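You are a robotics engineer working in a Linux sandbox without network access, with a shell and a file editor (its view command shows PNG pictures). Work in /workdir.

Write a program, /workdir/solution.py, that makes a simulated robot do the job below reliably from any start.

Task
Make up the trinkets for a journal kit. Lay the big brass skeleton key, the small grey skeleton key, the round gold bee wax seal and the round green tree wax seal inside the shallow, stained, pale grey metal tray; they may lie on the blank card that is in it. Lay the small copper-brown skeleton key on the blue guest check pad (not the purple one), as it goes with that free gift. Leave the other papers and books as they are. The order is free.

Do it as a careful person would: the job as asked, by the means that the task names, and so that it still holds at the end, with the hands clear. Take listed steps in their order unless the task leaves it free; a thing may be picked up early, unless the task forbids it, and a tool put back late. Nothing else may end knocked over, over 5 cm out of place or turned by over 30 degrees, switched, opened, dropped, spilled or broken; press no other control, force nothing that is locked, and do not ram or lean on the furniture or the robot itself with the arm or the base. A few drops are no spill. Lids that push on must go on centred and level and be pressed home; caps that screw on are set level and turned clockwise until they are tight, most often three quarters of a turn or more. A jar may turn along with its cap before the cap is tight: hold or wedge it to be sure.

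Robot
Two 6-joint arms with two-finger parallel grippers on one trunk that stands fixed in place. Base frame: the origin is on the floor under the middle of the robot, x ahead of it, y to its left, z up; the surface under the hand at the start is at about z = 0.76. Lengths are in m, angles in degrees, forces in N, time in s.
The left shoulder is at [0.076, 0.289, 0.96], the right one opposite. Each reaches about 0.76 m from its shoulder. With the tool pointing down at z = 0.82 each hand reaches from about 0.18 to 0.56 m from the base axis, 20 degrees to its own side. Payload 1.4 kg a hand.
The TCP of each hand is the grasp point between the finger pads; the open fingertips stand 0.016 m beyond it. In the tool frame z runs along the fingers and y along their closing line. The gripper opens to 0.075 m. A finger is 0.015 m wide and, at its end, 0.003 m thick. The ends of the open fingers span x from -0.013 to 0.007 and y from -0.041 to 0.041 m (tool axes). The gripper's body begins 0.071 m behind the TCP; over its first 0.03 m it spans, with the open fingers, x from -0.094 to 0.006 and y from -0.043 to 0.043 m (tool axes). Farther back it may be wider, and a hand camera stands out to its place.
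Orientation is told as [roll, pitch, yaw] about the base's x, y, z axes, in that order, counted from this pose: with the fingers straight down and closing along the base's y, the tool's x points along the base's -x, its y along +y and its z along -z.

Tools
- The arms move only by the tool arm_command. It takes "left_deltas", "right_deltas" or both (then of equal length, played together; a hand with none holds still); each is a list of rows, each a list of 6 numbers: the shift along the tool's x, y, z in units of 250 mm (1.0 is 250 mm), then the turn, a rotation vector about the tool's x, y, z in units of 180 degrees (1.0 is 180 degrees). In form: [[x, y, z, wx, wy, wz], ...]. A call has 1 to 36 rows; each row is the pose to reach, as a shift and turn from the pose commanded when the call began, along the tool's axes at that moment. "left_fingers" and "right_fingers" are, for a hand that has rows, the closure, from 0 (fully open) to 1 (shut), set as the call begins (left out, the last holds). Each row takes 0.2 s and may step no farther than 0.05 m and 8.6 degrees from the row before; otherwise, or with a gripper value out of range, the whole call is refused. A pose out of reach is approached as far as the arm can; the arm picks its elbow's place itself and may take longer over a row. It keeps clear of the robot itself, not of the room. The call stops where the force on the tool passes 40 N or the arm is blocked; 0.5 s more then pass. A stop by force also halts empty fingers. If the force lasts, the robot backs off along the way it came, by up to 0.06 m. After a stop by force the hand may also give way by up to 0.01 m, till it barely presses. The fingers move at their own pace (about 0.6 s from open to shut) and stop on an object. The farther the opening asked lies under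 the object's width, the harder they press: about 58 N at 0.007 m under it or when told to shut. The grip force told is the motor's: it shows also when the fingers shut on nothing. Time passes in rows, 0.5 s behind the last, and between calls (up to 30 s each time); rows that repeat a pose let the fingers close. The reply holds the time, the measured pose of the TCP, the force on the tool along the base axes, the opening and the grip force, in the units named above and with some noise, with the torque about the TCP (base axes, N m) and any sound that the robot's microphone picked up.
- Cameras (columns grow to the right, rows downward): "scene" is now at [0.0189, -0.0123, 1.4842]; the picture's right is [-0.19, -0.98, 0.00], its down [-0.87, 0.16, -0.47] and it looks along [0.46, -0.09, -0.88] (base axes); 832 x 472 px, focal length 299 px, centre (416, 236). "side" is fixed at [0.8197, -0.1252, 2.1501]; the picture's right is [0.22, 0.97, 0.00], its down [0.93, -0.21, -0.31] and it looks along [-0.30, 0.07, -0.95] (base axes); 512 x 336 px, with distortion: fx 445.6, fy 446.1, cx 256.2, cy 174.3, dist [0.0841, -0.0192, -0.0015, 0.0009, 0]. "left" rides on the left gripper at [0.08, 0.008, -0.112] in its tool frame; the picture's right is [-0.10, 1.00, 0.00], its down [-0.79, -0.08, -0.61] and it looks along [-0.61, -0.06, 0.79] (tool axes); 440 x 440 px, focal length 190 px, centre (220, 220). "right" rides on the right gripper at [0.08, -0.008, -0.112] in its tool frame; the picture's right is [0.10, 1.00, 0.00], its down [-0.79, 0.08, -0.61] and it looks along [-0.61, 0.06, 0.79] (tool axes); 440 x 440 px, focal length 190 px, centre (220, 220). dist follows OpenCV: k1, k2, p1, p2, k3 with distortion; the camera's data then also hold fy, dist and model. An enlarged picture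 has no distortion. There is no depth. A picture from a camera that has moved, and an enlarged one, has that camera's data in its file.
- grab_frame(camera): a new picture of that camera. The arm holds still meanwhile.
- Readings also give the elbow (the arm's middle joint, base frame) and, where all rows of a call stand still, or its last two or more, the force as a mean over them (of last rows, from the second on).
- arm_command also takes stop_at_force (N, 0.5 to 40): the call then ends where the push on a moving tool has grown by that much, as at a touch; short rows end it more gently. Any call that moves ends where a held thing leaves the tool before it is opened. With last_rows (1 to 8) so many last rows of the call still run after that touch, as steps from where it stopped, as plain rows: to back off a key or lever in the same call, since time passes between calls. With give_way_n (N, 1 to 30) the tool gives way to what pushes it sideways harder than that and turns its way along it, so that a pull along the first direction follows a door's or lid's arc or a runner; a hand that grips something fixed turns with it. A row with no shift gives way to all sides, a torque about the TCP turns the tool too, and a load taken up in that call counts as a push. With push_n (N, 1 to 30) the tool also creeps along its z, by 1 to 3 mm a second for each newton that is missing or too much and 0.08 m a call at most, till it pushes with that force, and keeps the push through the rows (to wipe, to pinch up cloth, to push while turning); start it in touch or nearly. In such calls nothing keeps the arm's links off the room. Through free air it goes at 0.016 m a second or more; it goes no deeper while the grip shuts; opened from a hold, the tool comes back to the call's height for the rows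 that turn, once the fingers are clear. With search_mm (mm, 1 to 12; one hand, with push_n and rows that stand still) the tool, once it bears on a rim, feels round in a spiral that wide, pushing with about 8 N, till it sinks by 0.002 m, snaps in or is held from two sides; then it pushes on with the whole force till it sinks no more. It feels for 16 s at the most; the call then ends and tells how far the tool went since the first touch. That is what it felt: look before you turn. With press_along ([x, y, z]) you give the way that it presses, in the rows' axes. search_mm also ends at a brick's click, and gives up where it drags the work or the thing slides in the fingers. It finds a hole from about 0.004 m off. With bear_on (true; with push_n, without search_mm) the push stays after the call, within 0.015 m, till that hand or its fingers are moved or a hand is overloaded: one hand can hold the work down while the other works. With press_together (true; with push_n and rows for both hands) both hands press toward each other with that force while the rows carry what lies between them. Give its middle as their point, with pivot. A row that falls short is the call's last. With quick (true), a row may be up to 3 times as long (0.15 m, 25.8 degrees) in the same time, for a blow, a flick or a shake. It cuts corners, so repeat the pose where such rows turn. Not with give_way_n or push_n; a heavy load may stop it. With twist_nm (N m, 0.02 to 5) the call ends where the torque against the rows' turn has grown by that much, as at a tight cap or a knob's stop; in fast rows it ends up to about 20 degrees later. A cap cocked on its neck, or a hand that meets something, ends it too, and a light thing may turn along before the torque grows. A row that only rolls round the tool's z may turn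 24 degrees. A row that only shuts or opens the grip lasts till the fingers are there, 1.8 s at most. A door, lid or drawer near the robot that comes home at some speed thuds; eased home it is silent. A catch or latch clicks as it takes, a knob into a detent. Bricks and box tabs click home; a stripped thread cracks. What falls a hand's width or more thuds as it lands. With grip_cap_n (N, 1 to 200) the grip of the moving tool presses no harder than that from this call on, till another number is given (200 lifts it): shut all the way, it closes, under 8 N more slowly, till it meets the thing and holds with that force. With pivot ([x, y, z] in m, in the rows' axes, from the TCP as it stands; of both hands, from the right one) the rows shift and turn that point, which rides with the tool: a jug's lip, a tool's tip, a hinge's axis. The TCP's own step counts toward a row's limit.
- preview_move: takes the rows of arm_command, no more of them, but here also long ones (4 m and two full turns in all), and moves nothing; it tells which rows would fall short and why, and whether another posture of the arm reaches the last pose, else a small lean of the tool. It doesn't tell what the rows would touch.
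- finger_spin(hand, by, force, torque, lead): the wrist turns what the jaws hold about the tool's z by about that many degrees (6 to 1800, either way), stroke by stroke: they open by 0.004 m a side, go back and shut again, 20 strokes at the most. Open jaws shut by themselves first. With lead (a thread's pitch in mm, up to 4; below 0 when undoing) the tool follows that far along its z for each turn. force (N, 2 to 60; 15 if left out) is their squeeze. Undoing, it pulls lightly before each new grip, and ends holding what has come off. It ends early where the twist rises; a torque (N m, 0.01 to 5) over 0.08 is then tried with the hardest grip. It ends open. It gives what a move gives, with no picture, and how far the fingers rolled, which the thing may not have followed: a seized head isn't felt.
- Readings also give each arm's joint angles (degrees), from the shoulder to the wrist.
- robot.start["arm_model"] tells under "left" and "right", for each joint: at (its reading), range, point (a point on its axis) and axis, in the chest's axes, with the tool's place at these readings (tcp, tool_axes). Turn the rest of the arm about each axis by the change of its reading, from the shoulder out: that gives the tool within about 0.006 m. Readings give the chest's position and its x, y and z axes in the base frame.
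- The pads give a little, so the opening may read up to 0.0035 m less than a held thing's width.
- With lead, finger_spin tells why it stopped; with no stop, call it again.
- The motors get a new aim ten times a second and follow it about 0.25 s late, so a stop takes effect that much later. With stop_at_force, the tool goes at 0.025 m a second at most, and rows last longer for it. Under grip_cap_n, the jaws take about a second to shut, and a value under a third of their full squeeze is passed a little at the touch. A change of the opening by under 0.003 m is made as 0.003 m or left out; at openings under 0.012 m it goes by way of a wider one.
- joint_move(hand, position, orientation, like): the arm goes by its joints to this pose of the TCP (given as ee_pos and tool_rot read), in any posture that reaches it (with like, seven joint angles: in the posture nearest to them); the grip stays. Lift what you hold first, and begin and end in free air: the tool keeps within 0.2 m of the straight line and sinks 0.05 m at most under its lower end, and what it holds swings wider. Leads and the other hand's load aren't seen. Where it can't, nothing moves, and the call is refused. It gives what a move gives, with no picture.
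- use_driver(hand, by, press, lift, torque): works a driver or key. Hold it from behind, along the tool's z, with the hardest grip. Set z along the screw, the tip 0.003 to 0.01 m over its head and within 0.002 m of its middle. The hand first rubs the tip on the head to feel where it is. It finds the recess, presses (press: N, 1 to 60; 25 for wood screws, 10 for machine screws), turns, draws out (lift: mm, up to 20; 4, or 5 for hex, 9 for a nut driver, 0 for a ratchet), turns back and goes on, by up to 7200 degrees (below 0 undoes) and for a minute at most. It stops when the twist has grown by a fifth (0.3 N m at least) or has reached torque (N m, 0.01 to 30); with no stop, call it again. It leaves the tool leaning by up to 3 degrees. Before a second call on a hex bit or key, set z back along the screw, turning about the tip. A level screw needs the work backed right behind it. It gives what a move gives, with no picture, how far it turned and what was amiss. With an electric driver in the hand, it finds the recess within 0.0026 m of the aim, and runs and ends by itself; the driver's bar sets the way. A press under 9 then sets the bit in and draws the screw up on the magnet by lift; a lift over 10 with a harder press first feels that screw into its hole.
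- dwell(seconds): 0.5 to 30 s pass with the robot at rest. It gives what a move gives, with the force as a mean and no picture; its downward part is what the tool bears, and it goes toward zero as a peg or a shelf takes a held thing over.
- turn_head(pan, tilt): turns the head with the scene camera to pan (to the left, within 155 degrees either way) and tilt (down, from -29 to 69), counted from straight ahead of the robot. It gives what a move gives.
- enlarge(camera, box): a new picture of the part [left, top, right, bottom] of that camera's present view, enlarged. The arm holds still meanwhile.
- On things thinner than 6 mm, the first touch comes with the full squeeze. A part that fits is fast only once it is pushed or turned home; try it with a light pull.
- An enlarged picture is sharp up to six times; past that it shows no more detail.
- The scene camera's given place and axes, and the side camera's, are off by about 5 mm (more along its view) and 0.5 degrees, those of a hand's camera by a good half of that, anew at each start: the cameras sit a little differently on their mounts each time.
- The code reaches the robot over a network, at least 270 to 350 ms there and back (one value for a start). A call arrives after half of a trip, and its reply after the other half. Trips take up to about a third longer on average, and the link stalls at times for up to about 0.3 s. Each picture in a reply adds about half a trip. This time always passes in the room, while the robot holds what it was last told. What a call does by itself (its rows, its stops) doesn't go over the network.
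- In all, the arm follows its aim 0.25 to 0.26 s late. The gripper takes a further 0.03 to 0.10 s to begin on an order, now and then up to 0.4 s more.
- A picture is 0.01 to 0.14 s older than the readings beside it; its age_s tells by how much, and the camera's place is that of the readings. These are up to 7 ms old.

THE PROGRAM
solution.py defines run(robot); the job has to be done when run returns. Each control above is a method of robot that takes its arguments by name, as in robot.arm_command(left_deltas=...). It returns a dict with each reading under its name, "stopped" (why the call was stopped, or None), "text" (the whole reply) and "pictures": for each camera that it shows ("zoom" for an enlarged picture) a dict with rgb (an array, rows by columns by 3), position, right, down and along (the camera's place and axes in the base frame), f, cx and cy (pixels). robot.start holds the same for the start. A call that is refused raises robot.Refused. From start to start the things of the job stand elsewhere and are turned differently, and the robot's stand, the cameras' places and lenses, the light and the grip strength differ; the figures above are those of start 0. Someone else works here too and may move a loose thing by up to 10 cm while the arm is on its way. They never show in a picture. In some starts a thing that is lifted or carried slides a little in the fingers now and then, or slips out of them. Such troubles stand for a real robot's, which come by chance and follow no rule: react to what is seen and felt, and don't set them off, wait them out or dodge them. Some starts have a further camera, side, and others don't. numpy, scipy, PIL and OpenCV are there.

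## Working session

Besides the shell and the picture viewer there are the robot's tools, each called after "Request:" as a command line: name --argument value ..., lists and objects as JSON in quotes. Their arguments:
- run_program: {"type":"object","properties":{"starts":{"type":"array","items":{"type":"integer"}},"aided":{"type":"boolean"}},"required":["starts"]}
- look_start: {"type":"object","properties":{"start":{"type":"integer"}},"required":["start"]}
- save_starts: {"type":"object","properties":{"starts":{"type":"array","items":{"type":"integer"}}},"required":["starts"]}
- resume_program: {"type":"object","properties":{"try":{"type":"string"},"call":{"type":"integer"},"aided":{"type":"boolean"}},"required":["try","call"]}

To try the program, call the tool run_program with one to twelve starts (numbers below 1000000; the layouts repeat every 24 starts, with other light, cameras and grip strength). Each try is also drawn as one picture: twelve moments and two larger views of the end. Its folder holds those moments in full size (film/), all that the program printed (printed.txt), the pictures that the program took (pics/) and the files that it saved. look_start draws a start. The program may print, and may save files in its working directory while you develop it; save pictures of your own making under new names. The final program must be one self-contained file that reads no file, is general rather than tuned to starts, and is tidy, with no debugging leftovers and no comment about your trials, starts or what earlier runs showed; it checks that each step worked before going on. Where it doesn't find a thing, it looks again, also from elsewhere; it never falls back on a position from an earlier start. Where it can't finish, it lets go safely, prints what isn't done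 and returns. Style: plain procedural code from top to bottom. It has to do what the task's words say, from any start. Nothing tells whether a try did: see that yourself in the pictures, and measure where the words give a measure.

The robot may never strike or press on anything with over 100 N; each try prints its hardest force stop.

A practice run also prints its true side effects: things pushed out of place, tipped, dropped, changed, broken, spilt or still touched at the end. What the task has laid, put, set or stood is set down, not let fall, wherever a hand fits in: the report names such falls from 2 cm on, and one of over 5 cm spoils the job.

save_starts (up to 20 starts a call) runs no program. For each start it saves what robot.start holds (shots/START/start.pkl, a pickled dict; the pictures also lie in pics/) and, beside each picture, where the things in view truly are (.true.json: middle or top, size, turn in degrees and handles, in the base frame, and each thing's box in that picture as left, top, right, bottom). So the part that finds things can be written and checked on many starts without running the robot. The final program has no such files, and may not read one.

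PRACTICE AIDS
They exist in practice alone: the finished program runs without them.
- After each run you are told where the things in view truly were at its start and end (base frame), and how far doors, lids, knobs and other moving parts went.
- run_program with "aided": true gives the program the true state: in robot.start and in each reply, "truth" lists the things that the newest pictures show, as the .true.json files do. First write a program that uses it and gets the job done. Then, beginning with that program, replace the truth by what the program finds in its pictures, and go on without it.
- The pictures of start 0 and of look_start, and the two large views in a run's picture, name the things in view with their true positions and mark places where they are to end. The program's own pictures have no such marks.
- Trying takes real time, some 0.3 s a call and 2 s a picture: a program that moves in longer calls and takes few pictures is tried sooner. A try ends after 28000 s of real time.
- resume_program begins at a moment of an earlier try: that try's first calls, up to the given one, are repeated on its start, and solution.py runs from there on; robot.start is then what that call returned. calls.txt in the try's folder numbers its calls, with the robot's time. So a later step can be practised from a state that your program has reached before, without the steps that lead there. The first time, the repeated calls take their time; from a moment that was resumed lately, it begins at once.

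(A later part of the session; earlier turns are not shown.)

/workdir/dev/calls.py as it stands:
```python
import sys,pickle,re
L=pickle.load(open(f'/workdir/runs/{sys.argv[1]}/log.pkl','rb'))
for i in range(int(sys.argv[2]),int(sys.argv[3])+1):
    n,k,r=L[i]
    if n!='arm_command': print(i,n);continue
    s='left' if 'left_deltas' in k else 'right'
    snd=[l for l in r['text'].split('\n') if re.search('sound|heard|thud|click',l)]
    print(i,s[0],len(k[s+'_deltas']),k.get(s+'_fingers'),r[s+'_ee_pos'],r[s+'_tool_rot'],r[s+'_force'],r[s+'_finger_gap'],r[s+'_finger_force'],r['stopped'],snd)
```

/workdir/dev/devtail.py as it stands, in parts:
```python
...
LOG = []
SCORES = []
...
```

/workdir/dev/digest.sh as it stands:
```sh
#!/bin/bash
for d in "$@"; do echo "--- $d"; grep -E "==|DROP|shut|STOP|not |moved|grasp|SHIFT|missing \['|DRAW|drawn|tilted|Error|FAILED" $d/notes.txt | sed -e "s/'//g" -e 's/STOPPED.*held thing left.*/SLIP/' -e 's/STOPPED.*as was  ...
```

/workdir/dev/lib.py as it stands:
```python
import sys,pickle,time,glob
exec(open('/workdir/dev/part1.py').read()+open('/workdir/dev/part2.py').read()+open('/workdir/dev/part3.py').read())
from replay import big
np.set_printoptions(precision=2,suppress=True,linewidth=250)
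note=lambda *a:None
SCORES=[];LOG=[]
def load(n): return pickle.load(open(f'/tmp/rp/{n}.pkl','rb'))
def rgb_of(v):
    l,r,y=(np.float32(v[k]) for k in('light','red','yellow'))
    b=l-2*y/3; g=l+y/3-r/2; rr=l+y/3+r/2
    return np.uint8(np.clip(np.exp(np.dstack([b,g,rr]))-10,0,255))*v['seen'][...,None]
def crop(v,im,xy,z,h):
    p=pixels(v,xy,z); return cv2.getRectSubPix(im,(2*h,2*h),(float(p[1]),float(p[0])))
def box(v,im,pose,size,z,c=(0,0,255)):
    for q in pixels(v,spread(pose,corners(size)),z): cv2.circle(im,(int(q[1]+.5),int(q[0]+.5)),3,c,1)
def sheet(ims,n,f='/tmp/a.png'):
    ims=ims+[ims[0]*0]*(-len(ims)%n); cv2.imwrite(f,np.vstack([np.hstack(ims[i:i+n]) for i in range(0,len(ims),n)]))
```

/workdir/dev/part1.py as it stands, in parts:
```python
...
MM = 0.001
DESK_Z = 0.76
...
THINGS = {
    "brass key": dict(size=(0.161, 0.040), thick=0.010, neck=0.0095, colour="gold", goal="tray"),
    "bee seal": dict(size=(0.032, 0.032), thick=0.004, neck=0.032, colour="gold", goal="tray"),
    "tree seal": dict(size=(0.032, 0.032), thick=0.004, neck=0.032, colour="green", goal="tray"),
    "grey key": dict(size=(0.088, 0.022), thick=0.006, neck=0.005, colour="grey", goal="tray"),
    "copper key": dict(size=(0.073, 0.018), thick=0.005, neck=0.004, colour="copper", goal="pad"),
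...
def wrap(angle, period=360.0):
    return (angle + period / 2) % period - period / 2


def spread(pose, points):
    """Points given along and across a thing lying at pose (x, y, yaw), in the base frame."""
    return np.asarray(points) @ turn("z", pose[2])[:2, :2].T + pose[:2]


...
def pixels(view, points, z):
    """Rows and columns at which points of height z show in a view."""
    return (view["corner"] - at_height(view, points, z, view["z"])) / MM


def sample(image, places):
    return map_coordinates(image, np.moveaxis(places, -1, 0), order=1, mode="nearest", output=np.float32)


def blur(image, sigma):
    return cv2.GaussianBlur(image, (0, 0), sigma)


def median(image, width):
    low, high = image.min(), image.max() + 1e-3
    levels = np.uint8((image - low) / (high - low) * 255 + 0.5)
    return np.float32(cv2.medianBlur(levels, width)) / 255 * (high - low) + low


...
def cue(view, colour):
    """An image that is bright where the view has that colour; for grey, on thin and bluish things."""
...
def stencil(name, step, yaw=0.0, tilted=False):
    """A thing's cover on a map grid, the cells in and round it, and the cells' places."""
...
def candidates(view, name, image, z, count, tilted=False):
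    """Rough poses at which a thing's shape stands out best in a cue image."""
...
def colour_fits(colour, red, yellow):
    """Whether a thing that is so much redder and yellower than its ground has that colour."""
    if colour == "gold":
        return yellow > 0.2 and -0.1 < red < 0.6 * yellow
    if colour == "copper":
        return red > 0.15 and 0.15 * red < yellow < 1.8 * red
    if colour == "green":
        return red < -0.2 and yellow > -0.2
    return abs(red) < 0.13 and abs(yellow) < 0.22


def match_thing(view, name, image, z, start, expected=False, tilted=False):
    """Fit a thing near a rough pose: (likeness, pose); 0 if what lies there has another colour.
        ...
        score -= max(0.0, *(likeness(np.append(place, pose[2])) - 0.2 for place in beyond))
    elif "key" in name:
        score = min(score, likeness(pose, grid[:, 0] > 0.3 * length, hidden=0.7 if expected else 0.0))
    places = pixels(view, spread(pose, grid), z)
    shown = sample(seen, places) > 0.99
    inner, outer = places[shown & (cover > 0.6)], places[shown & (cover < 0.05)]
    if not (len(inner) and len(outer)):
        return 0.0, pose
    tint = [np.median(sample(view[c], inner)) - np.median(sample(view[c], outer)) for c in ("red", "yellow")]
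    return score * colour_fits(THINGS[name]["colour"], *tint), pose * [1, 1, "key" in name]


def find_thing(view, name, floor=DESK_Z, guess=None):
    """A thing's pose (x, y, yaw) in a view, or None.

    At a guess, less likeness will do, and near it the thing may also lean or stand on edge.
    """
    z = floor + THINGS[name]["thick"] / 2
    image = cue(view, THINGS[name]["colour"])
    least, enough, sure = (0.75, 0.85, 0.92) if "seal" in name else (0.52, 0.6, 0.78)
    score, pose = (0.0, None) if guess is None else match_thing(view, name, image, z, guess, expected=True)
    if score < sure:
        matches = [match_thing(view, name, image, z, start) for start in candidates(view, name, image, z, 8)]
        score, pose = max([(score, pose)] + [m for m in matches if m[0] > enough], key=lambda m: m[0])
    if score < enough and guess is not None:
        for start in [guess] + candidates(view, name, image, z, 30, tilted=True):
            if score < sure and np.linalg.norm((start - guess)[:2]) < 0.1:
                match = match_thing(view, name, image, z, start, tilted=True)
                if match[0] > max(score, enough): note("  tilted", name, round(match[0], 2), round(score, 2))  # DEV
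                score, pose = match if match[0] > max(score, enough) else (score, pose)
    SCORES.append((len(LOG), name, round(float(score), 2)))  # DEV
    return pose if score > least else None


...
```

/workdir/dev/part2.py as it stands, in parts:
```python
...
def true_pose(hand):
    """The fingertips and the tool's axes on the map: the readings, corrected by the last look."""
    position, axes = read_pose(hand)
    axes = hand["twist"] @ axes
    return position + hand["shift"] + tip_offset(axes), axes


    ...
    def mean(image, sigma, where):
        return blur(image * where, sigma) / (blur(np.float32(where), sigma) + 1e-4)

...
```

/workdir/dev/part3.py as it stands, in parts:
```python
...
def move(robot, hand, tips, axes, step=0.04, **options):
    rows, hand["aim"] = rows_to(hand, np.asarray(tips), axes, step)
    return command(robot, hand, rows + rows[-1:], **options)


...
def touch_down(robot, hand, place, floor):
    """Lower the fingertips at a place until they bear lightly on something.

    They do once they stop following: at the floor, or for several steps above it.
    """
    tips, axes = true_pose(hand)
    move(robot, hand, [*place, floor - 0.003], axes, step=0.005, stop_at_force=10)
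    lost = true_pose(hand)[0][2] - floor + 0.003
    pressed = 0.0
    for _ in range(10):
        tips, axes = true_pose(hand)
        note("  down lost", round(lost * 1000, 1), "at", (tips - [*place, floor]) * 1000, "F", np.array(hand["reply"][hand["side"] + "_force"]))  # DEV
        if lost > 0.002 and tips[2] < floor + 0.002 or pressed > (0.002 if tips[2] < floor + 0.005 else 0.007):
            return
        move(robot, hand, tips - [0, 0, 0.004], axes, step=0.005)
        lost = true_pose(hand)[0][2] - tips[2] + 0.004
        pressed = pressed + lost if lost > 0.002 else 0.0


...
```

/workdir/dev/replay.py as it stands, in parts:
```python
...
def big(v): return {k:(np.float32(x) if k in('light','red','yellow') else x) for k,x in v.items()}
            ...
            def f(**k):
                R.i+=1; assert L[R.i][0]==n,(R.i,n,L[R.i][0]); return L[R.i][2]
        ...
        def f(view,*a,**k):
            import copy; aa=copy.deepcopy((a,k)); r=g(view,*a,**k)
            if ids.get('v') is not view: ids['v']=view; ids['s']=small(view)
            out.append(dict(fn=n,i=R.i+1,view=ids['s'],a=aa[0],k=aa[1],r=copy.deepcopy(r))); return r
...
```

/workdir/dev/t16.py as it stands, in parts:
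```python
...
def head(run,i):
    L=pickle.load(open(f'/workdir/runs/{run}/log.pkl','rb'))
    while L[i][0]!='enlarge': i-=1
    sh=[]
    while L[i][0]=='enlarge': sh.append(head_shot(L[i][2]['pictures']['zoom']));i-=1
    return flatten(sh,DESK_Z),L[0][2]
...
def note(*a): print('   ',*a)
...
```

Request:
run_program --starts '[1,2,3,5]' --aided true

```text
start 1: the program ran to its end; ended at 612 s after 369 calls; force stops 0; side effects: none; picture: runs/011_start1/film.png
truly, at the start (base frame, m): brass skeleton key middle [0.417, 0.231, 0.765], turned -92.0 degrees; dyeing tray top [0.28, -0.039, 0.762], turned -160.0 degrees; bee wax seal middle [0.276, 0.14, 0.762], turned -98.0 degrees; tree wax seal middle [0.246, 0.184, 0.762], turned -58.0 degrees; small skeleton key middle [0.409, -0.249, 0.763], turned -125.0 degrees; small skeleton key middle [0.374, -0.365, 0.762], turned 50.0 degrees; guest check pad middle [0.58, -0.247, 0.771], turned -126.0 degrees; dyeing tray middle [0.28, -0.039, 0.767], turned -160.0 degrees; blank dyeing card middle [0.28, -0.039, 0.762], turned -157.0 degrees; black album cover middle [0.526, -0.381, 0.771], turned to -0.0 degrees (shut 0.0, open 178.0); black album middle [0.526, -0.384, 0.766], turned 88.0 degrees; top check of the blue pad middle [0.575, -0.244, 0.774], turned to -0.0 degrees (shut 0.0, open 170.0); top check of the purple pad middle [0.583, -0.243, 0.767], turned to -0.0 degrees (shut 0.0, open 170.0); guest check pad middle [0.588, -0.245, 0.764], turned -115.0 degrees; manila tag card middle [0.574, 0.116, 0.767], turned -80.0 degrees; grey receipt card middle [0.574, 0.063, 0.768], turned -92.0 degrees
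truly, at the end (base frame, m): brass skeleton key middle [0.293, -0.029, 0.768], turned -163.0 degrees; dyeing tray top [0.28, -0.04, 0.762], turned -160.0 degrees; bee wax seal middle [0.294, -0.073, 0.764], turned -148.0 degrees; tree wax seal middle [0.32, 0.042, 0.764], turned -38.0 degrees; small skeleton key middle [0.362, -0.08, 0.765], turned -154.0 degrees; small skeleton key middle [0.558, -0.233, 0.776], turned -37.0 degrees; guest check pad middle [0.58, -0.247, 0.771], turned -126.0 degrees
truly, parts that move: black album cover turns from 0 (shut) to 178 (open) degrees: -0 at the start, -0 to -0 on the way, -0 at the end; top check of the blue pad turns from 0 (shut) to 170 (open) degrees: -0 at the start, -0 to -0 on the way, -0 at the end; top check of the purple pad turns from 0 (shut) to 170 (open) degrees: -0 at the start, -0 to -0 on the way, -0 at the end; red diamond book cover turns from 0 (shut) to 178 (open) degrees: -0 at the start, -0 to -0 on the way, -0 at the end
Done: both seals and two keys lie in the tray, and the copper key lies on the blue pad.
calls 370 cpu 101 attempts 15

start 2: the program ran to its end; ended at 728 s after 389 calls; force stops 0; side effects: none; picture: runs/011_start2/film.png
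truly, at the start (base frame, m): brass skeleton key middle [0.481, 0.231, 0.765], turned -95.0 degrees; dyeing tray top [0.365, -0.026, 0.762], turned -152.0 degrees; bee wax seal middle [0.318, 0.254, 0.762], turned -178.0 degrees; tree wax seal middle [0.267, 0.249, 0.762], turned 67.0 degrees; small skeleton key middle [0.425, -0.239, 0.763], turned 106.0 degrees; small skeleton key middle [0.254, -0.232, 0.762], turned -137.0 degrees; guest check pad middle [0.63, -0.247, 0.771], turned -126.0 degrees; dyeing tray middle [0.365, -0.026, 0.767], turned -152.0 degrees; blank dyeing card middle [0.365, -0.026, 0.762], turned -149.0 degrees; sleigh envelope middle [0.604, -0.024, 0.765], turned -113.0 degrees; top check of the blue pad middle [0.625, -0.244, 0.774], turned to -0.0 degrees (shut 0.0, open 170.0); top check of the purple pad middle [0.633, -0.243, 0.767], turned to -0.0 degrees (shut 0.0, open 170.0); guest check pad middle [0.638, -0.245, 0.764], turned -115.0 degrees; teddy bear envelope middle [0.643, -0.032, 0.765], turned -113.0 degrees; black album cover middle [0.576, -0.381, 0.771], turned to -0.0 degrees (shut 0.0, open 178.0); black album middle [0.576, -0.384, 0.766], turned 88.0 degrees
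truly, at the end (base frame, m): brass skeleton key middle [0.34, -0.052, 0.768], turned -157.0 degrees; dyeing tray top [0.365, -0.027, 0.762], turned -152.0 degrees; bee wax seal middle [0.371, -0.009, 0.764], turned -178.0 degrees; tree wax seal middle [0.299, -0.032, 0.764], turned 62.0 degrees; small skeleton key middle [0.371, -0.127, 0.777], turned 171.0 degrees; small skeleton key middle [0.602, -0.233, 0.776], turned -73.0 degrees; guest check pad middle [0.63, -0.247, 0.771], turned -126.0 degrees
truly, parts that move: top check of the blue pad turns from 0 (shut) to 170 (open) degrees: -0 at the start, -0 to -0 on the way, -0 at the end; top check of the purple pad turns from 0 (shut) to 170 (open) degrees: -0 at the start, -0 to -0 on the way, -0 at the end; black album cover turns from 0 (shut) to 178 (open) degrees: -0 at the start, -0 to -0 on the way, -0 at the end; red diamond book cover turns from 0 (shut) to 178 (open) degrees: -0 at the start, -0 to -0 on the way, -0 at the end
Not done: the grey key was not seen lying within the tray.
calls 390 cpu 183 attempts 20

start 3: the program ran to its end; ended at 502 s after 307 calls; force stops 0; side effects: none; picture: runs/011_start3/film.png
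truly, at the start (base frame, m): brass skeleton key middle [0.457, 0.311, 0.765], turned -97.0 degrees; dyeing tray top [0.362, 0.098, 0.762], turned 3.0 degrees; bee wax seal middle [0.325, 0.238, 0.762], turned 120.0 degrees; tree wax seal middle [0.401, 0.442, 0.762], turned -127.0 degrees; small skeleton key middle [0.415, -0.141, 0.763], turned -104.0 degrees; small skeleton key middle [0.267, -0.225, 0.762], turned 37.0 degrees; guest check pad middle [0.63, -0.197, 0.771], turned -126.0 degrees; dyeing tray middle [0.362, 0.098, 0.767], turned 3.0 degrees; blank dyeing card middle [0.362, 0.098, 0.762], turned 6.0 degrees; sleigh envelope middle [0.604, 0.026, 0.765], turned -113.0 degrees; teddy bear envelope middle [0.643, 0.018, 0.765], turned -113.0 degrees; top check of the blue pad middle [0.625, -0.194, 0.774], turned to -0.0 degrees (shut 0.0, open 170.0); grey receipt card middle [0.624, 0.113, 0.768], turned -92.0 degrees; top check of the purple pad middle [0.633, -0.193, 0.767], turned to -0.0 degrees (shut 0.0, open 170.0); guest check pad middle [0.638, -0.195, 0.764], turned -115.0 degrees; manila tag card middle [0.624, 0.166, 0.767], turned -80.0 degrees
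truly, at the end (base frame, m): brass skeleton key middle [0.37, 0.118, 0.768], turned -180.0 degrees; dyeing tray top [0.362, 0.098, 0.762], turned 3.0 degrees; bee wax seal middle [0.344, 0.062, 0.764], turned 33.0 degrees; tree wax seal middle [0.415, 0.061, 0.764], turned -129.0 degrees; small skeleton key middle [0.27, 0.065, 0.765], turned -80.0 degrees; small skeleton key middle [0.609, -0.186, 0.776], turned -42.0 degrees; guest check pad middle [0.63, -0.197, 0.771], turned -126.0 degrees
truly, parts that move: top check of the blue pad turns from 0 (shut) to 170 (open) degrees: -0 at the start, -0 to -0 on the way, -0 at the end; top check of the purple pad turns from 0 (shut) to 170 (open) degrees: -0 at the start, -0 to -0 on the way, -0 at the end; black album cover turns from 0 (shut) to 178 (open) degrees: -0 at the start, -0 to -0 on the way, -0 at the end; red diamond book cover turns from 0 (shut) to 178 (open) degrees: -0 at the start, -0 to -0 on the way, -0 at the end
Done: both seals and two keys lie in the tray, and the copper key lies on the blue pad.
calls 308 cpu 79 attempts 12

start 5: the program ran to its end; ended at 828 s after 508 calls; force stops 0; side effects: none; picture: runs/011_start5/film.png
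truly, at the start (base frame, m): brass skeleton key middle [0.455, 0.2, 0.765], turned 102.0 degrees; dyeing tray top [0.382, -0.054, 0.762], turned -61.0 degrees; bee wax seal middle [0.277, 0.19, 0.762], turned -33.0 degrees; tree wax seal middle [0.376, 0.214, 0.762], turned 92.0 degrees; small skeleton key middle [0.453, -0.265, 0.763], turned 70.0 degrees; small skeleton key middle [0.308, -0.252, 0.762], turned 39.0 degrees; guest check pad middle [0.63, -0.247, 0.771], turned -126.0 degrees; dyeing tray middle [0.382, -0.054, 0.767], turned -61.0 degrees; blank dyeing card middle [0.382, -0.054, 0.762], turned -58.0 degrees; manila tag card middle [0.624, 0.116, 0.767], turned -80.0 degrees; grey receipt card middle [0.624, 0.063, 0.768], turned -92.0 degrees; sleigh envelope middle [0.604, -0.024, 0.765], turned -113.0 degrees; top check of the blue pad middle [0.625, -0.244, 0.774], turned to -0.0 degrees (shut 0.0, open 170.0); top check of the purple pad middle [0.633, -0.243, 0.767], turned to -0.0 degrees (shut 0.0, open 170.0); postage stamp middle [0.656, 0.091, 0.77], turned -125.0 degrees; guest check pad middle [0.638, -0.245, 0.764], turned -115.0 degrees
truly, at the end (base frame, m): brass skeleton key middle [0.336, 0.022, 0.767], turned -156.0 degrees; dyeing tray top [0.382, -0.055, 0.762], turned -61.0 degrees; bee wax seal middle [0.366, -0.014, 0.764], turned -18.0 degrees; tree wax seal middle [0.42, -0.065, 0.764], turned 27.0 degrees; small skeleton key middle [0.383, -0.096, 0.765], turned 122.0 degrees; small skeleton key middle [0.612, -0.234, 0.776], turned -51.0 degrees; guest check pad middle [0.628, -0.248, 0.771], turned -125.0 degrees
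truly, parts that move: top check of the blue pad turns from 0 (shut) to 170 (open) degrees: -0 at the start, -0 to -0 on the way, -0 at the end; top check of the purple pad turns from 0 (shut) to 170 (open) degrees: -0 at the start, -0 to -0 on the way, -0 at the end; red diamond book cover turns from 0 (shut) to 178 (open) degrees: -0 at the start, -0 to -0 on the way, -0 at the end; black album cover turns from 0 (shut) to 178 (open) degrees: -0 at the start, -0 to -0 on the way, -0 at the end
Done: both seals and two keys lie in the tray, and the copper key lies on the blue pad.
calls 509 cpu 146 attempts 20
```

```bash
cd /workdir; dev/digest.sh runs/011_start{1,2,3,5} | cut -c1-260; grep -h ease runs/011_start1/notes.txt | cut -c1-40 | tr '\n' ' '
```

```text
--- runs/011_start1

[11] == brass key 0 [430.1 236.2 268.3]| grasp 0,-0.003,0 r0.038| shut 0.0073| DROP 0.1 f 0.23|
[42] == brass key 1 [402.7 179.9 256.1]| grasp 180,-0.003,0 r0.084| moved [63.3 28.9 0.6]|
[53] == brass key 2 [466.4 208.8 256.5]| grasp 0,-0.003,0 r0.034| shut 0.0073|
[82] == bee seal 0 [288.9 144.2 0. ]| grasp 330,0,0 r0.025| shut 0.0308| DROP 0.008 f 0.34|
[105] == bee seal 1 [295.8 76.6 -0. ]| grasp 345,0,0 r0.0| fs| DRAW [-0.5 0.9] h 11.3|
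[125] == bee seal 2 [293.4 77.4 -0. ]| grasp 345,0,0 r0.0| DRAW [-0.3 1. ] h 3.2| drawn [-1.2 3.1 0.3]|
[144] == bee seal 3 [288.6 89.2 0. ]| grasp 285,0,8 r0.007| shut 0.03|
[172] == tree seal 0 [258.9 188. 0. ]| grasp 330,0,0 r0.039| fs| shut 0.0302| DROP 0 f 0.76|
[195] == tree seal 1 [300. 77.6 -0. ]| grasp 345,0,0 r0.0| fs| DRAW [-0.3 1. ] h 3.8| drawn [-1.1 12. -0.1]|
[216] == tree seal 2 [296.9 90.8 0. ]| grasp 285,0,0 r0.006| shut 0.0316|
[243] == grey key 0 [ 421.6 -240.7 234.6]| grasp 180,-0.002,0 r0.053| shut 0.0031| DROP 0.03 f 0.69|
[268] == grey key 1 [ 398.3 -124.6 213.9]| grasp 180,-0.002,0 r0.01| shut 0.0034|
[295] == copper key 0 [ 385.9 -358.3 50.5]| grasp 0,-0.001,0 r0.045| shut 0.0025| DROP 0.1 f 0.37|
[318] == copper key 1 [ 461.5 -301.1 21.4]| grasp 0,-0.001,0 r0.0| DRAW [0. 1.] h 3.7| drawn [-0.7 21. -0.3]|
[337] == copper key 2 [ 460.3 -280.4 21.6]| grasp 0,-0.001,0 r0.01| shut 0.0025|
--- runs/011_start2

[11] == brass key 0 [476.4 236.8 264.8]| grasp 0,-0.003,0 r0.039| shut 0.0072| DROP 0.03 f 0.42|
[37] == brass key 1 [425.7 144.5 245.9]| grasp 0,-0.003,0 r0.014| tilted brass key 0.68 0.54| tilted brass key 0.72 0.68| moved [ -0. 1.8 -182.4]|
[48] == brass key 2 [425.8 144.5 245.9]| grasp 0,-0.003,0 r0.014| tilted brass key 0.7 0.56| tilted brass key 0.72 0.7| moved [ -0.2 1.8 -182.4]|
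[59] == brass key 3 [425.8 144.5 245.9]| grasp 0,-0.003,0 r0.014| tilted brass key 0.7 0.58| tilted brass key 0.73 0.7| moved [ -0.1 1.7 -182.7]|
[70] == bee seal 0 [314.5 257.6 0. ]| grasp 345,0,0 r0.026| shut 0.0302| DROP 0.1 f 0.31|
[94] == bee seal 1 [334.8 178.8 0. ]| grasp 345,0,0 r0.061| shut 0.0301|
[122] == tree seal 0 [262.7 252.7 -0. ]| grasp 345,0,0 r0.032| shut 0.0319| DROP 0.008 f 0.69|
[145] == tree seal 1 [285.5 55.8 -0. ]| grasp 300,0,0 r0.001| fs| DRAW [-0.5 0.9] h 3.6| drawn [-3.1 9. -1.2]|
[167] == tree seal 2 [283.9 66.5 0. ]| grasp 300,0,0 r0.006| shut 0.0302| lf|
[195] == grey key 0 [ 420.3 -231.2 106.7]| grasp 180,-0.002,0 r0.083| shut 0.0032| DROP 0 f 0.64|
[220] == grey key 1 [ 370.7 -120.6 171.8]| grasp 180,-0.002,0 r0.0| tilted grey key 0.7 0.39| moved [-89.1 -1.1 131.2]|
[231] == grey key 2 [ 370.8 -120.7 171.9]| grasp 180,-0.002,0 r0.0| tilted grey key 0.66 0.43| moved [-90.2 0.3 130.7]|
[242] == grey key 3 [ 370.7 -120.6 171.9]| grasp 180,-0.002,0 r0.0| tilted grey key 0.65 0.47| moved [-90. 0. 130.6]|
[253] == copper key 0 [ 251.2 -221.8 223.7]| grasp 180,-0.001,0 r0.018| shut 0.0023| DROP 0.03 f 0.7|
[277] == copper key 1 [ 506.2 -215.5 257.5]| grasp 180,-0.001,0 r0.01| shut 0.0023|
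[317] == brass key 4 [425.4 144.7 245.7]| grasp 180,-0.003,0 r0.019| shut 0.0079|
[346] == grey key 4 [ 370.7 -120.6 171.8]| grasp 180,0.007,0 r0.0| tilted grey key 0.61 0.49| moved [ -43.9 -18.1 -142.5]|
[357] == grey key 5 [ 370.7 -120.6 171.8]| grasp 180,-0.002,-8 r0.0| tilted grey key 0.61 0.45| moved [-36.8 -14.6 36.8]|
[368] == grey key 6 [ 370.7 -120.6 171.8]| grasp 180,0.007,0 r0.0| tilted grey key 0.61 0.4| moved [-22. -6.7 38.5]|
[379] == grey key 7 [ 370.7 -120.6 171.8]| grasp 180,-0.002,16 r0.0| not seen|
--- runs/011_start3

[11] == brass key 0 [450.4 306.6 264.3]| grasp 180,-0.003,0 r0.08| moved [-4.4 73.1 -1. ]|
[22] == brass key 1 [444.7 380.1 264.1]| grasp 180,-0.003,0 r0.031| shut 0.0072| DROP 0.1 f 0.38| SLIP|
[46] == brass key 2 [442.4 342.9 241.4]| grasp 180,-0.003,-8 r0.06| shut 0.0072| SLIP|
[68] == brass key 3 [447.9 342.2 241.5]| grasp 180,-0.003,8 r0.064| shut 0.0072|
[96] == bee seal 0 [320.4 232.7 0. ]| grasp 345,0,0 r0.016| shut 0.0317| DROP 0.008 f 0.26|
[118] == bee seal 1 [327.1 194.7 -0. ]| grasp 90,0,0 r0.005| tilted bee seal 0.91 0.84| tilted bee seal 0.91 0.91| shut 0.0306|
[146] == tree seal 0 [394.3 435. -0. ]| grasp 15,0,0 r0.133| shut 0.0302| DROP 0 f 0.65|
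[170] == tree seal 1 [409. 200.1 -0. ]| grasp 90,0,0 r0.005| tilted tree seal 0.91 0.84| tilted tree seal 0.92 0.81| shut 0.0306|
[199] == grey key 0 [ 411.7 -142.7 257.1]| grasp 180,-0.002,0 r0.109| shut 0.0032| DROP 0.03 f 0.58|
[223] == grey key 1 [340.1 -23.2 264.4]| grasp 180,0.007,0 r0.013| shut 0.0034| lf|
[251] == copper key 0 [ 265.8 -230.3 38.5]| grasp 0,-0.001,0 r0.03| shut 0.0025| DROP 0.1 f 0.53|
[275] == copper key 1 [ 449.2 -206.2 346.8]| grasp 0,-0.001,0 r0.058| shut 0.0025| fs|
--- runs/011_start5

[11] == brass key 0 [462.8 199.3 101.1]| grasp 180,-0.003,0 r0.046| shut 0.0072| DROP 0.008 f 0.51|
[33] == brass key 1 [437.9 80.6 113.5]| grasp 180,-0.003,0 r0.0| DRAW [-0.9 -0.5] h 1.8| drawn [-3.8 -4.3 0.5]|
[53] == brass key 2 [423. 82.1 122.5]| grasp 180,-0.003,0 r0.0| DRAW [-0.9 0.5] h 4.3| drawn [-4.3 4.1 -2.4]|
[72] == brass key 3 [403.5 103.4 130.2]| grasp 180,-0.003,0 r0.0| DRAW [-1. -0.3] h 3.4| drawn [-4. -1.4 -1.4]|
[93] == bee seal 0 [283.7 192.2 -0. ]| grasp 330,0,0 r0.036| shut 0.0303| DROP 0 f 0.73|
[117] == bee seal 1 [347.7 77.7 0. ]| grasp 300,0,0 r0.001| DRAW [-0.5 0.9] h 5.0| drawn [-1.6 3.8 0.3]|
[136] == bee seal 2 [347.8 86. 0. ]| grasp 300,0,0 r0.004| DRAW [-0.9 0.5] h 4.7| drawn [-3.4 1.2 0.1]|
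[155] == bee seal 3 [342.6 90. 0. ]| grasp 300,0,0 r0.01| shut 0.0302|
[185] == tree seal 0 [383.5 215.8 0. ]| grasp 345,0,0 r0.021| shut 0.0303| DROP 0.03 f 0.35|
[207] == tree seal 1 [386.6 112.1 0. ]| grasp 330,0,0 r0.0| fs| DRAW [-1. -0.3] h 13.4|
[227] == tree seal 2 [385.2 111.5 0. ]| grasp 30,0,0 r0.0| fs| DRAW [-0.9 -0.5] h 14.1|
[247] == tree seal 3 [380.6 107.1 0. ]| grasp 0,0,0 r0.0| DRAW [-1. -0.3] h 4.7| drawn [-7.5 -5.6 0.3]|
[266] == grey key 0 [ 454.3 -264.4 70.6]| grasp 0,-0.002,0 r0.05| shut 0.0032| DROP 0.1 f 0.15|
[289] == grey key 1 [ 445.5 -242.3 79.4]| grasp 180,-0.002,0 r0.058| shut 0.0032|
[320] == copper key 0 [ 309.9 -251. 39.4]| grasp 0,-0.001,0 r0.059| shut 0.0023| DROP 0.008 f 0.75|
[344] == copper key 1 [ 540. -249.1 290.1]| grasp 0,-0.001,0 r0.0| DRAW [-1. -0.3] h 4.6| drawn [-8.6 -3.9 -1.1]|
[367] == copper key 2 [ 523.4 -248.1 286.2]| grasp 0,-0.001,0 r0.006| shut 0.0023|
[399] == brass key 4 [395.2 115.9 140.9]| grasp 180,-0.003,8 r0.001| DRAW [0.7 0.7] h 4.6| drawn [ 2.3 7.9 -3.6]|
[418] == brass key 5 [398.8 124.1 134. ]| grasp 180,-0.003,16 r0.007| shut 0.0072| miss [brass key]| miss [brass key]|
[465] == tree seal 4 [368.5 99.9 0. ]| grasp 300,0,0 r0.006| shut 0.0302| miss [brass key]| miss [brass key]|
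[71]   ease -0.9 [0.3 0.4] [72]   ease -0.7 [-0.5  0.6] [73]   ease -0.6 [-0.9  2.8] [74]   ease 0.4 [-0.7  1.3] [161]   ease -1.0 [-0.8  1.4] [162]   ease -1.0 [0.  1.6] [163]   ease -0.4 [-0.7  1.6] [164]   ease 0.1 [-0.7  2.1] [233]   ease -0.7 [-1.2  0.6] [234]   ease -0.5 [-1.7  0.4] [235]   ease 0.2 [-1.2  1.9] [285]   ease -0.6 [-1.  -1.1] [286]   ease -0.3 [-1.5 -0.9] [287]   ease 0.5 [-1.3 -1.1] [355]   ease -3.0 [ 0.2 -0.3] [356]   ease -2.8 [0.  0.1] [357]   ease -2.6 [0. 0.] [358]   ease -2.5 [ 0.  -0.1] [359]   ease -2.5 [-0.2 -0.1] [360]   ease -1.8 [-4.3 -0.1] [361]   ease -1.6 [-0.5  0.1] 
```

```bash
cd /workdir/dev; python replay.py ../runs/011_start2 ../runs/011_start5; mkdir -p /tmp/rp2; mv /tmp/rp/011* /tmp/rp2/; cat > t18.py <<'E'
from lib import *
ims=[]
for run,name,lo,hi in [('011_start2','brass key',38,47),('011_start2','grey key',215,221),('011_start2','grey key',222,230),('011_start5','brass key',436,447),('011_start5','brass key',447,470)]:
    E=[e for e in pickle.load(open(f'/tmp/rp2/{run}.pkl','rb')) if e['fn']=='find_thing' and e['a'][0]==name and lo<=e['i']<=hi]
    e=E[0];v=big(e['view']);g=e['k'].get('guess') if len(e['a'])<3 else e['a'][2];fl=e['a'][1] if len(e['a'])>1 else DESK_Z
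    c=cue(v,THINGS[name]['colour']);z=fl+THINGS[name]['thick']/2
    print(run,name,e['i'],g,match_thing(v,name,c,z,g,True),e['r'])
    a=crop(v,rgb_of(v),g[:2],z,100);b=crop(v,np.uint8(np.clip((c-np.median(c))*300+80,0,255))*v['seen'],g[:2],z,100)
    ims.append(cv2.resize(np.vstack([a,np.dstack([b]*3)]),None,fx=1.5,fy=1.5))
sheet(ims,5)
E
python t18.py
```

```text
Not done: the grey key was not seen lying within the tray.
Done: both seals and two keys lie in the tray, and the copper key lies on the blue pad.
011_start2 brass key 42 [  0.43   0.14 245.88] (np.float64(0.5350513938891556), array([  0.42,   0.14, 242.24])) [ 0.43  0.15 63.5 ]
011_start2 grey key 220 [  0.37  -0.12 106.97] (np.float64(-0.1464160923296274), array([  0.37,  -0.13, 105.06])) [  0.37  -0.12 171.85]
011_start2 grey key 225 [  0.37  -0.12 171.85] (np.float64(0.38580716425861383), array([  0.37,  -0.12, 171.18])) [  0.28  -0.12 303.08]Traceback (most recent call last):
  File "/workdir/dev/t18.py", line 5, in <module>
    e=E[0];v=big(e['view']);g=e['k'].get('guess') if len(e['a'])<3 else e['a'][2];fl=e['a'][1] if len(e['a'])>1 else DESK_Z
      ~^^^
IndexError: list index out of range
```

View /tmp/a.png

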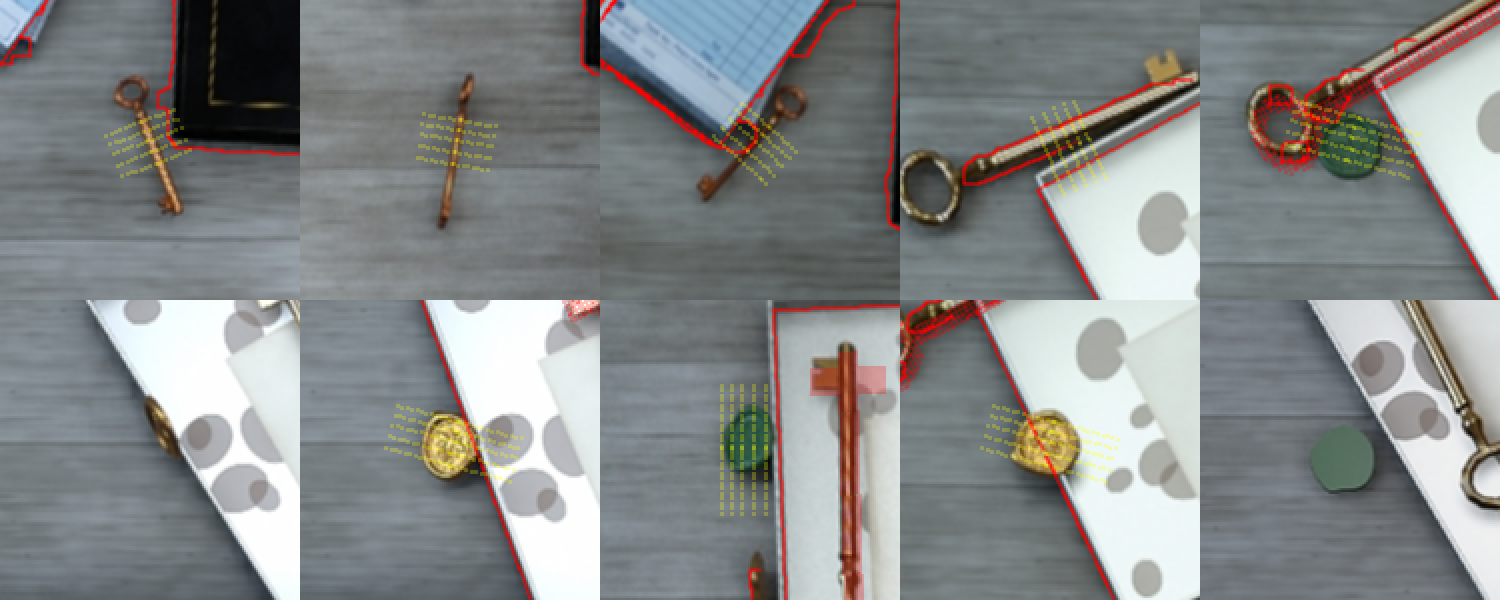

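```bash
cd /workdir/dev; grep -n "miss" ../runs/011_start5/notes.txt | tail -6 | cut -c1-60; sed -i "s/('011_start5','brass key',436,447),('011_start5','brass key',447,470)/('011_start5','brass key',438,452),('011_start5','brass key',484,496)/" t18.py; python t18.py
```

```text
249:[399] survey missing [] done ['bee ', 'grey', 'copp']
262:[418] survey missing [] done ['bee ', 'grey', 'copp']
282:[448] survey missing ['brass key'] done ['bee ', 'grey',
283:[456] survey missing ['brass key'] done ['bee ', 'grey',
302:[492] survey missing ['brass key'] done ['bee ', 'tree',
303:[500] survey missing ['brass key'] done ['bee ', 'tree',
011_start2 brass key 42 [  0.43   0.14 245.88] (np.float64(0.5350513938891556), array([  0.42,   0.14, 242.24])) [ 0.43  0.15 63.5 ]
011_start2 grey key 220 [  0.37  -0.12 106.97] (np.float64(-0.1464160923296274), array([  0.37,  -0.13, 105.06])) [  0.37  -0.12 171.85]
011_start2 grey key 225 [  0.37  -0.12 171.85] (np.float64(0.38580716425861383), array([  0.37,  -0.12, 171.18])) [  0.28  -0.12 303.08]
011_start5 brass key 448 [  0.34   0.03 203.9 ] (np.float64(0.0), array([  0.34,   0.02, 203.83])) None
011_start5 brass key 492 [  0.34   0.03 203.9 ] (np.float64(0.0), array([  0.34,   0.02, 203.86])) None
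```

View /tmp/a.png

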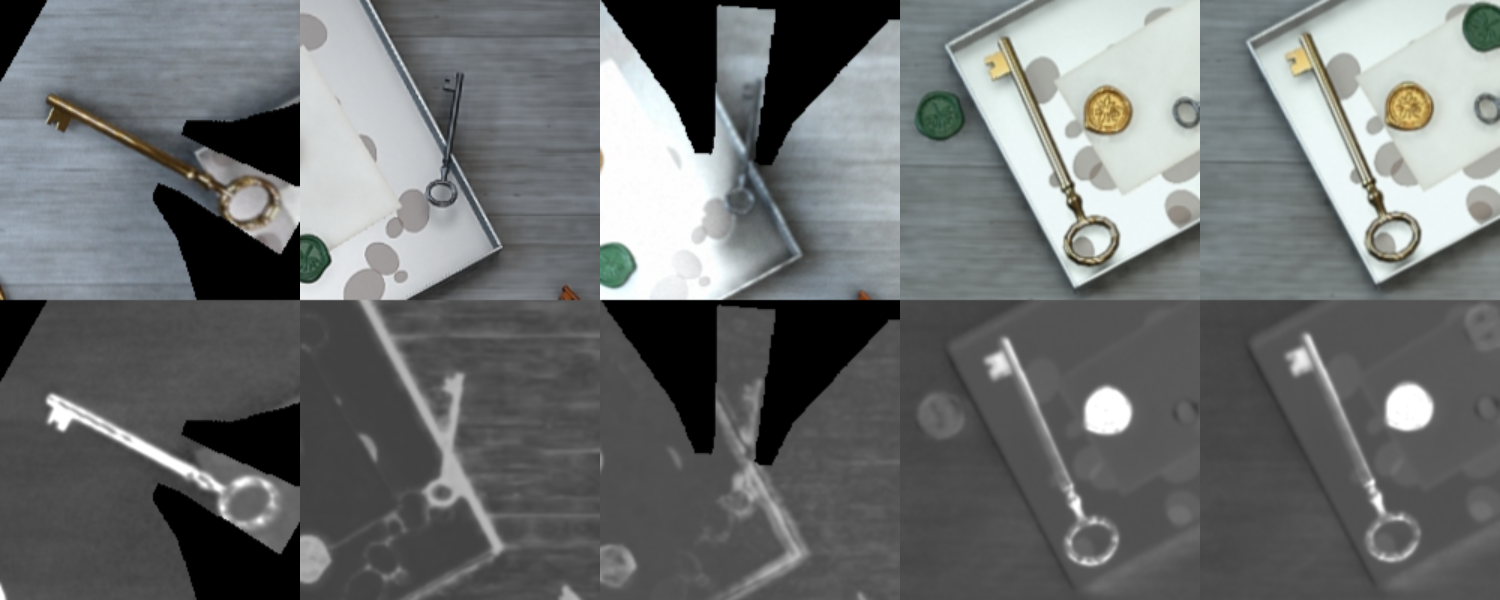

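```bash
cd /workdir/dev; python replay.py ../runs/011_start1 ../runs/011_start3 >/dev/null; mv /tmp/rp/011* /tmp/rp2/; cat > t19.py <<'E'
from lib import *
from multiprocessing import Pool
def job(f):
    out=[];last={}
    for e in pickle.load(open(f,'rb')):
        if e['fn']!='find_thing': continue
        n=e['a'][0];p=e['r']
        if p is None and f.endswith('011_start5.pkl') and n=='brass key' and e['k'].get('guess') is not None and e['view']['light'].shape[0]>500: p=np.array([.3395,.0245,203.85]);p=match_thing(big(e['view']),n,cue(big(e['view']),'gold'),.765,p,True)[1]
        if p is None or '011_start2' in f and n=='grey key' and e['i']>222: continue
        v=big(e['view']);z=(e['a'][1] if len(e['a'])>1 else DESK_Z)+THINGS[n]['thick']/2
        cover,near,grid=stencil(n,MM);cover,grid=blur(cover,1.0)[near],grid[near]
        pl=pixels(v,spread(p,grid),z);sh=sample(np.float32(v['seen']),pl)>.99
        i,o=pl[sh&(cover>.6)],pl[sh&(cover<.05)]
        out.append((n,'head' if v['light'].shape[0]>500 else 'hand',[np.median(sample(v[c],i))-np.median(sample(v[c],o)) for c in('red','yellow')],[np.mean(sample(v[c],i))-np.median(sample(v[c],o)) for c in('red','yellow')]))
    return out
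R=sum(Pool(4).map(job,sorted(glob.glob('/tmp/rp/*.pkl')+glob.glob('/tmp/rp2/*.pkl'))),[])
for n in THINGS:
  for w in('head','hand'):
    for k,l in((2,'med'),(3,'mean')):
        a=np.array([r[k] for r in R if r[0]==n and r[1]==w]);q=lambda x:np.percentile(x,[0,2,50,98,100])
        print(n,w,l,len(a),'red',q(a[:,0]),'yel',q(a[:,1]),'r/y',q(a[:,0]/a[:,1]) if n[0] in 'bc' else '')
E
python t19.py; cat > t17.py <<'E'
from lib import *
exec(open('t16.py').read().split('ims=[]')[0])
v,_=head('009_start3',326);im=cue(v,'copper')
for y in(170,350): print(match_thing(v,'copper key',im,.7625,np.array([.453,-.206,y]),tilted=True),match_thing(v,'copper key',im,.7625,np.array([.453,-.206,y]),True))
E
python t17.py
```

```text
brass key head med 150 red [0.06 0.07 0.13 0.24 0.25] yel [0.16 0.19 0.34 0.57 0.6 ] r/y [0.33 0.37 0.42 0.51 0.52]
brass key head mean 150 red [0.07 0.08 0.15 0.25 0.26] yel [0.21 0.23 0.38 0.59 0.6 ] r/y [0.25 0.33 0.4  0.55 0.55]
brass key hand med 73 red [0.14 0.14 0.21 0.27 0.29] yel [0.26 0.27 0.49 0.64 0.68] r/y [0.37 0.38 0.44 0.51 0.54]
brass key hand mean 73 red [0.15 0.15 0.21 0.26 0.29] yel [0.31 0.32 0.49 0.62 0.67] r/y [0.38 0.38 0.44 0.46 0.46]
bee seal head med 148 red [0.13 0.14 0.24 0.34 0.34] yel [0.49 0.51 0.62 0.77 0.77] r/y [0.26 0.27 0.39 0.44 0.45]
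bee seal head mean 148 red [0.13 0.14 0.24 0.35 0.35] yel [0.49 0.51 0.62 0.77 0.77] r/y [0.26 0.27 0.39 0.45 0.47]
bee seal hand med 54 red [0.2  0.22 0.36 0.44 0.46] yel [0.47 0.49 0.82 0.96 0.99] r/y [0.36 0.37 0.43 0.48 0.49]
bee seal hand mean 54 red [0.19 0.21 0.35 0.43 0.44] yel [0.44 0.47 0.79 0.93 0.95] r/y [0.36 0.37 0.44 0.47 0.5 ]
tree seal head med 148 red [-0.49 -0.48 -0.38 -0.32 -0.29] yel [-0.04 -0.04  0.06  0.09  0.1 ] r/y 
tree seal head mean 148 red [-0.48 -0.48 -0.38 -0.31 -0.29] yel [-0.05 -0.05  0.06  0.09  0.09] r/y 
tree seal hand med 63 red [-0.62 -0.59 -0.46 -0.32 -0.3 ] yel [-0.02 -0.01  0.1   0.16  0.17] r/y 
tree seal hand mean 63 red [-0.59 -0.57 -0.45 -0.31 -0.27] yel [-0.    0.01  0.09  0.15  0.15] r/y 
grey key head med 138 red [-0.04 -0.04 -0.01  0.01  0.02] yel [-0.07 -0.07 -0.02  0.    0.01] r/y 
grey key head mean 138 red [-0.04 -0.04 -0.01  0.01  0.03] yel [-0.07 -0.07 -0.02  0.01  0.01] r/y 
grey key hand med 42 red [-0.03 -0.03 -0.01  0.01  0.01] yel [-0.05 -0.05 -0.02  0.    0.01] r/y 
grey key hand mean 42 red [-0.03 -0.03 -0.01  0.01  0.01] yel [-0.06 -0.06 -0.03 -0.    0.  ] r/y 
copper key head med 148 red [0.38 0.39 0.43 0.59 0.6 ] yel [0.3  0.31 0.55 0.69 0.7 ] r/y [0.7  0.71 0.79 1.32 1.45]
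copper key head mean 148 red [0.4  0.4  0.44 0.58 0.62] yel [0.34 0.36 0.56 0.67 0.67] r/y [0.7  0.7  0.78 1.17 1.21]
copper key hand med 48 red [0.31 0.32 0.4  0.52 0.52] yel [0.36 0.37 0.52 0.71 0.73] r/y [0.68 0.69 0.78 0.86 0.87]
copper key hand mean 48 red [0.32 0.33 0.39 0.52 0.53] yel [0.38 0.38 0.51 0.74 0.74] r/y [0.65 0.69 0.77 0.85 0.85]
(np.float64(0.9337472978655292), array([  0.45,  -0.21, 169.94])) (np.float64(0.25344136578391724), array([  0.45,  -0.21, 169.44]))
(np.float64(0.9366974813543419), array([  0.45,  -0.21, 349.91])) (np.float64(0.27104813689950896), array([  0.45,  -0.21, 349.99]))
```

```bash
cd /workdir/dev; python - <<'E'
def sub(s,a,b):
    assert s.count(a)==1,a
    return s.replace(a,b)
s=open('part1.py').read()
s=sub(s,'yellow > 0.2 and -0.1 < red < 0.6 * yellow','yellow > 0.1 and -0.1 < red < 0.7 * yellow')
s=sub(s,'red < -0.2 and','red < -0.13 and')
s=sub(s,'tint = [np.median(sample(view[c], inner)) -','tint = [sample(view[c], inner).mean() -')
a=s.index('    if score < enough and guess');b=s.index('    SCORES.append((len(LOG), name, round(float(score)')
s=s[:a]+'''    if score <= least and guess is not None:
        starts = [guess] + candidates(view, name, image, z, 30, tilted=True)
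        matches = [match_thing(view, name, image, z, start, tilted=True) for start in starts
                   if np.linalg.norm((start - guess)[:2]) < 0.1]
        score, pose = max([(0.0, pose)] + [m for m in matches if m[0] > 0.8], key=lambda m: m[0])
        pose[2] = guess[2] + wrap(pose[2] - guess[2], 180)
        note("  tilted", name, round(score, 2))  # DEV
'''+s[b:]
open('part1.py','w').write(s)
s=open('part3.py').read()
s=sub(s,'''    tips, axes = true_pose(hand)
    clear = tips[2] + 0.0012 + 0.007 * abs(axes[2, 1])
    for step in (0.006, 0.003, 0.003, 0.003, 0.003, 0.003, 0.003):
        tips, axes = true_pose(hand)
        if tips[2] > clear:
            break
        move(robot, hand, tips + [0, 0, step], axes, step=0.007)
        note("  ease", round((true_pose(hand)[0][2] - clear) * 1000, 1), (true_pose(hand)[0] - tips)[:2] * 1000)  # DEV
''','''    touch, axes = true_pose(hand)
    clear = touch[2] + 0.0012 + 0.007 * abs(axes[2, 1])
    for step in [0.007] + [0.004] * 7:
        height = true_pose(hand)[0][2]
        if height > clear:
            break
        move(robot, hand, [*touch[:2], height + step], axes)
    note("  ease", round((true_pose(hand)[0][2] - clear) * 1000, 1), (true_pose(hand)[0] - touch) * 1000)  # DEV
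''')
open('part3.py','w').write(s)
E
grep -n -B4 -A1 "DRAW" ../runs/011_start5/notes.txt | sed -n 22,30p | cut -c1-120; python calls.py 011_start5 124 131 | cut -c1-130
cat > ../solution.py <<'E'
import numpy as np
from scipy.spatial.transform import Rotation
def run(robot):
    r=robot.start; A=Rotation.from_euler("xyz",r["left_tool_rot"],degrees=True).as_matrix()@np.diag([-1.,1,-1]); p0=np.array(r["left_ee_pos"])
    def go(d,n,**k):
        rows=[list(np.array(d)*s@A/0.25)+[0,0,0] for s in np.linspace(0,1,n+1)[1:]]
        q=robot.arm_command(left_deltas=rows+rows[-1:],**k); print(((np.array(q["left_ee_pos"])-p0)*1000).round(1),q["left_force"],q["stopped"])
    go([-0.0175,0.030,0.007],7)
    go([0,0,0.03],3)
E
```

```text
74-[124]   look 0 (101, 107, 0.0) [ 1.7  0.7 -1.1] [7.8 6.4 1.5]
75-[124]   off 1.2 0.5 h 29.0
76-[126]   down lost 8.3 at [ 0.9 -2.7  5.3] F [ 0.2 -0.7  5.8]
77-[127]   down lost 3.7 at [ 0.9 -2.7  5. ] F [-0.8 -1.2  6.5]
78:[127]   DRAW [-0.5  0.9] h 5.0
79-[128]   aim reset 7.839842327609359
--
87-[143]   look 0 (100, 106, 0.0) [ 1.7  0.8 -0.8] [8.9 7.4 1.5]
88-[143]   off 1.6 0.2 h 22.4
124 l 1 1.0 [0.3409, 0.0684, 0.8021] [-0.3, -1.7, -59.3] [-0.3, -0.4, 0.9] 0.0 40.4 None []
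125 l 8 None [0.3402, 0.0715, 0.7798] [-0.2, -1.9, -59.1] [0.2, -0.7, 5.8] 0.0 40.4 None []
126 l 2 None [0.3402, 0.0715, 0.7795] [-0.2, -1.9, -59.1] [-0.8, -1.2, 6.5] 0.0 39.8 None []
127 l 9 None [0.3386, 0.0751, 0.7801] [0.1, -8.2, -59.5] [0.4, -5.6, 10.8] 0.0 39.6 None []
128 l 5 None [0.3207, 0.1017, 0.8009] [-1.3, -0.8, -59.0] [-0.5, 0.4, -1.9] 0.0 40.2 None []
129 l 4 None [0.3409, 0.079, 0.8273] [0.6, -7.5, -59.6] [-1.3, 2.5, -2.0] 0.0 40.2 None []
130 l 10 0.0 [0.3122, 0.2887, 0.9274] [-2.0, -0.8, 0.6] [-3.2, -0.5, -3.1] 0.075 0.1 None []
131 l 9 None [0.1351, 0.5448, 0.9932] [-2.2, 1.1, 61.6] [0.0, -4.3, -2.7] 0.075 0.1 None []
```

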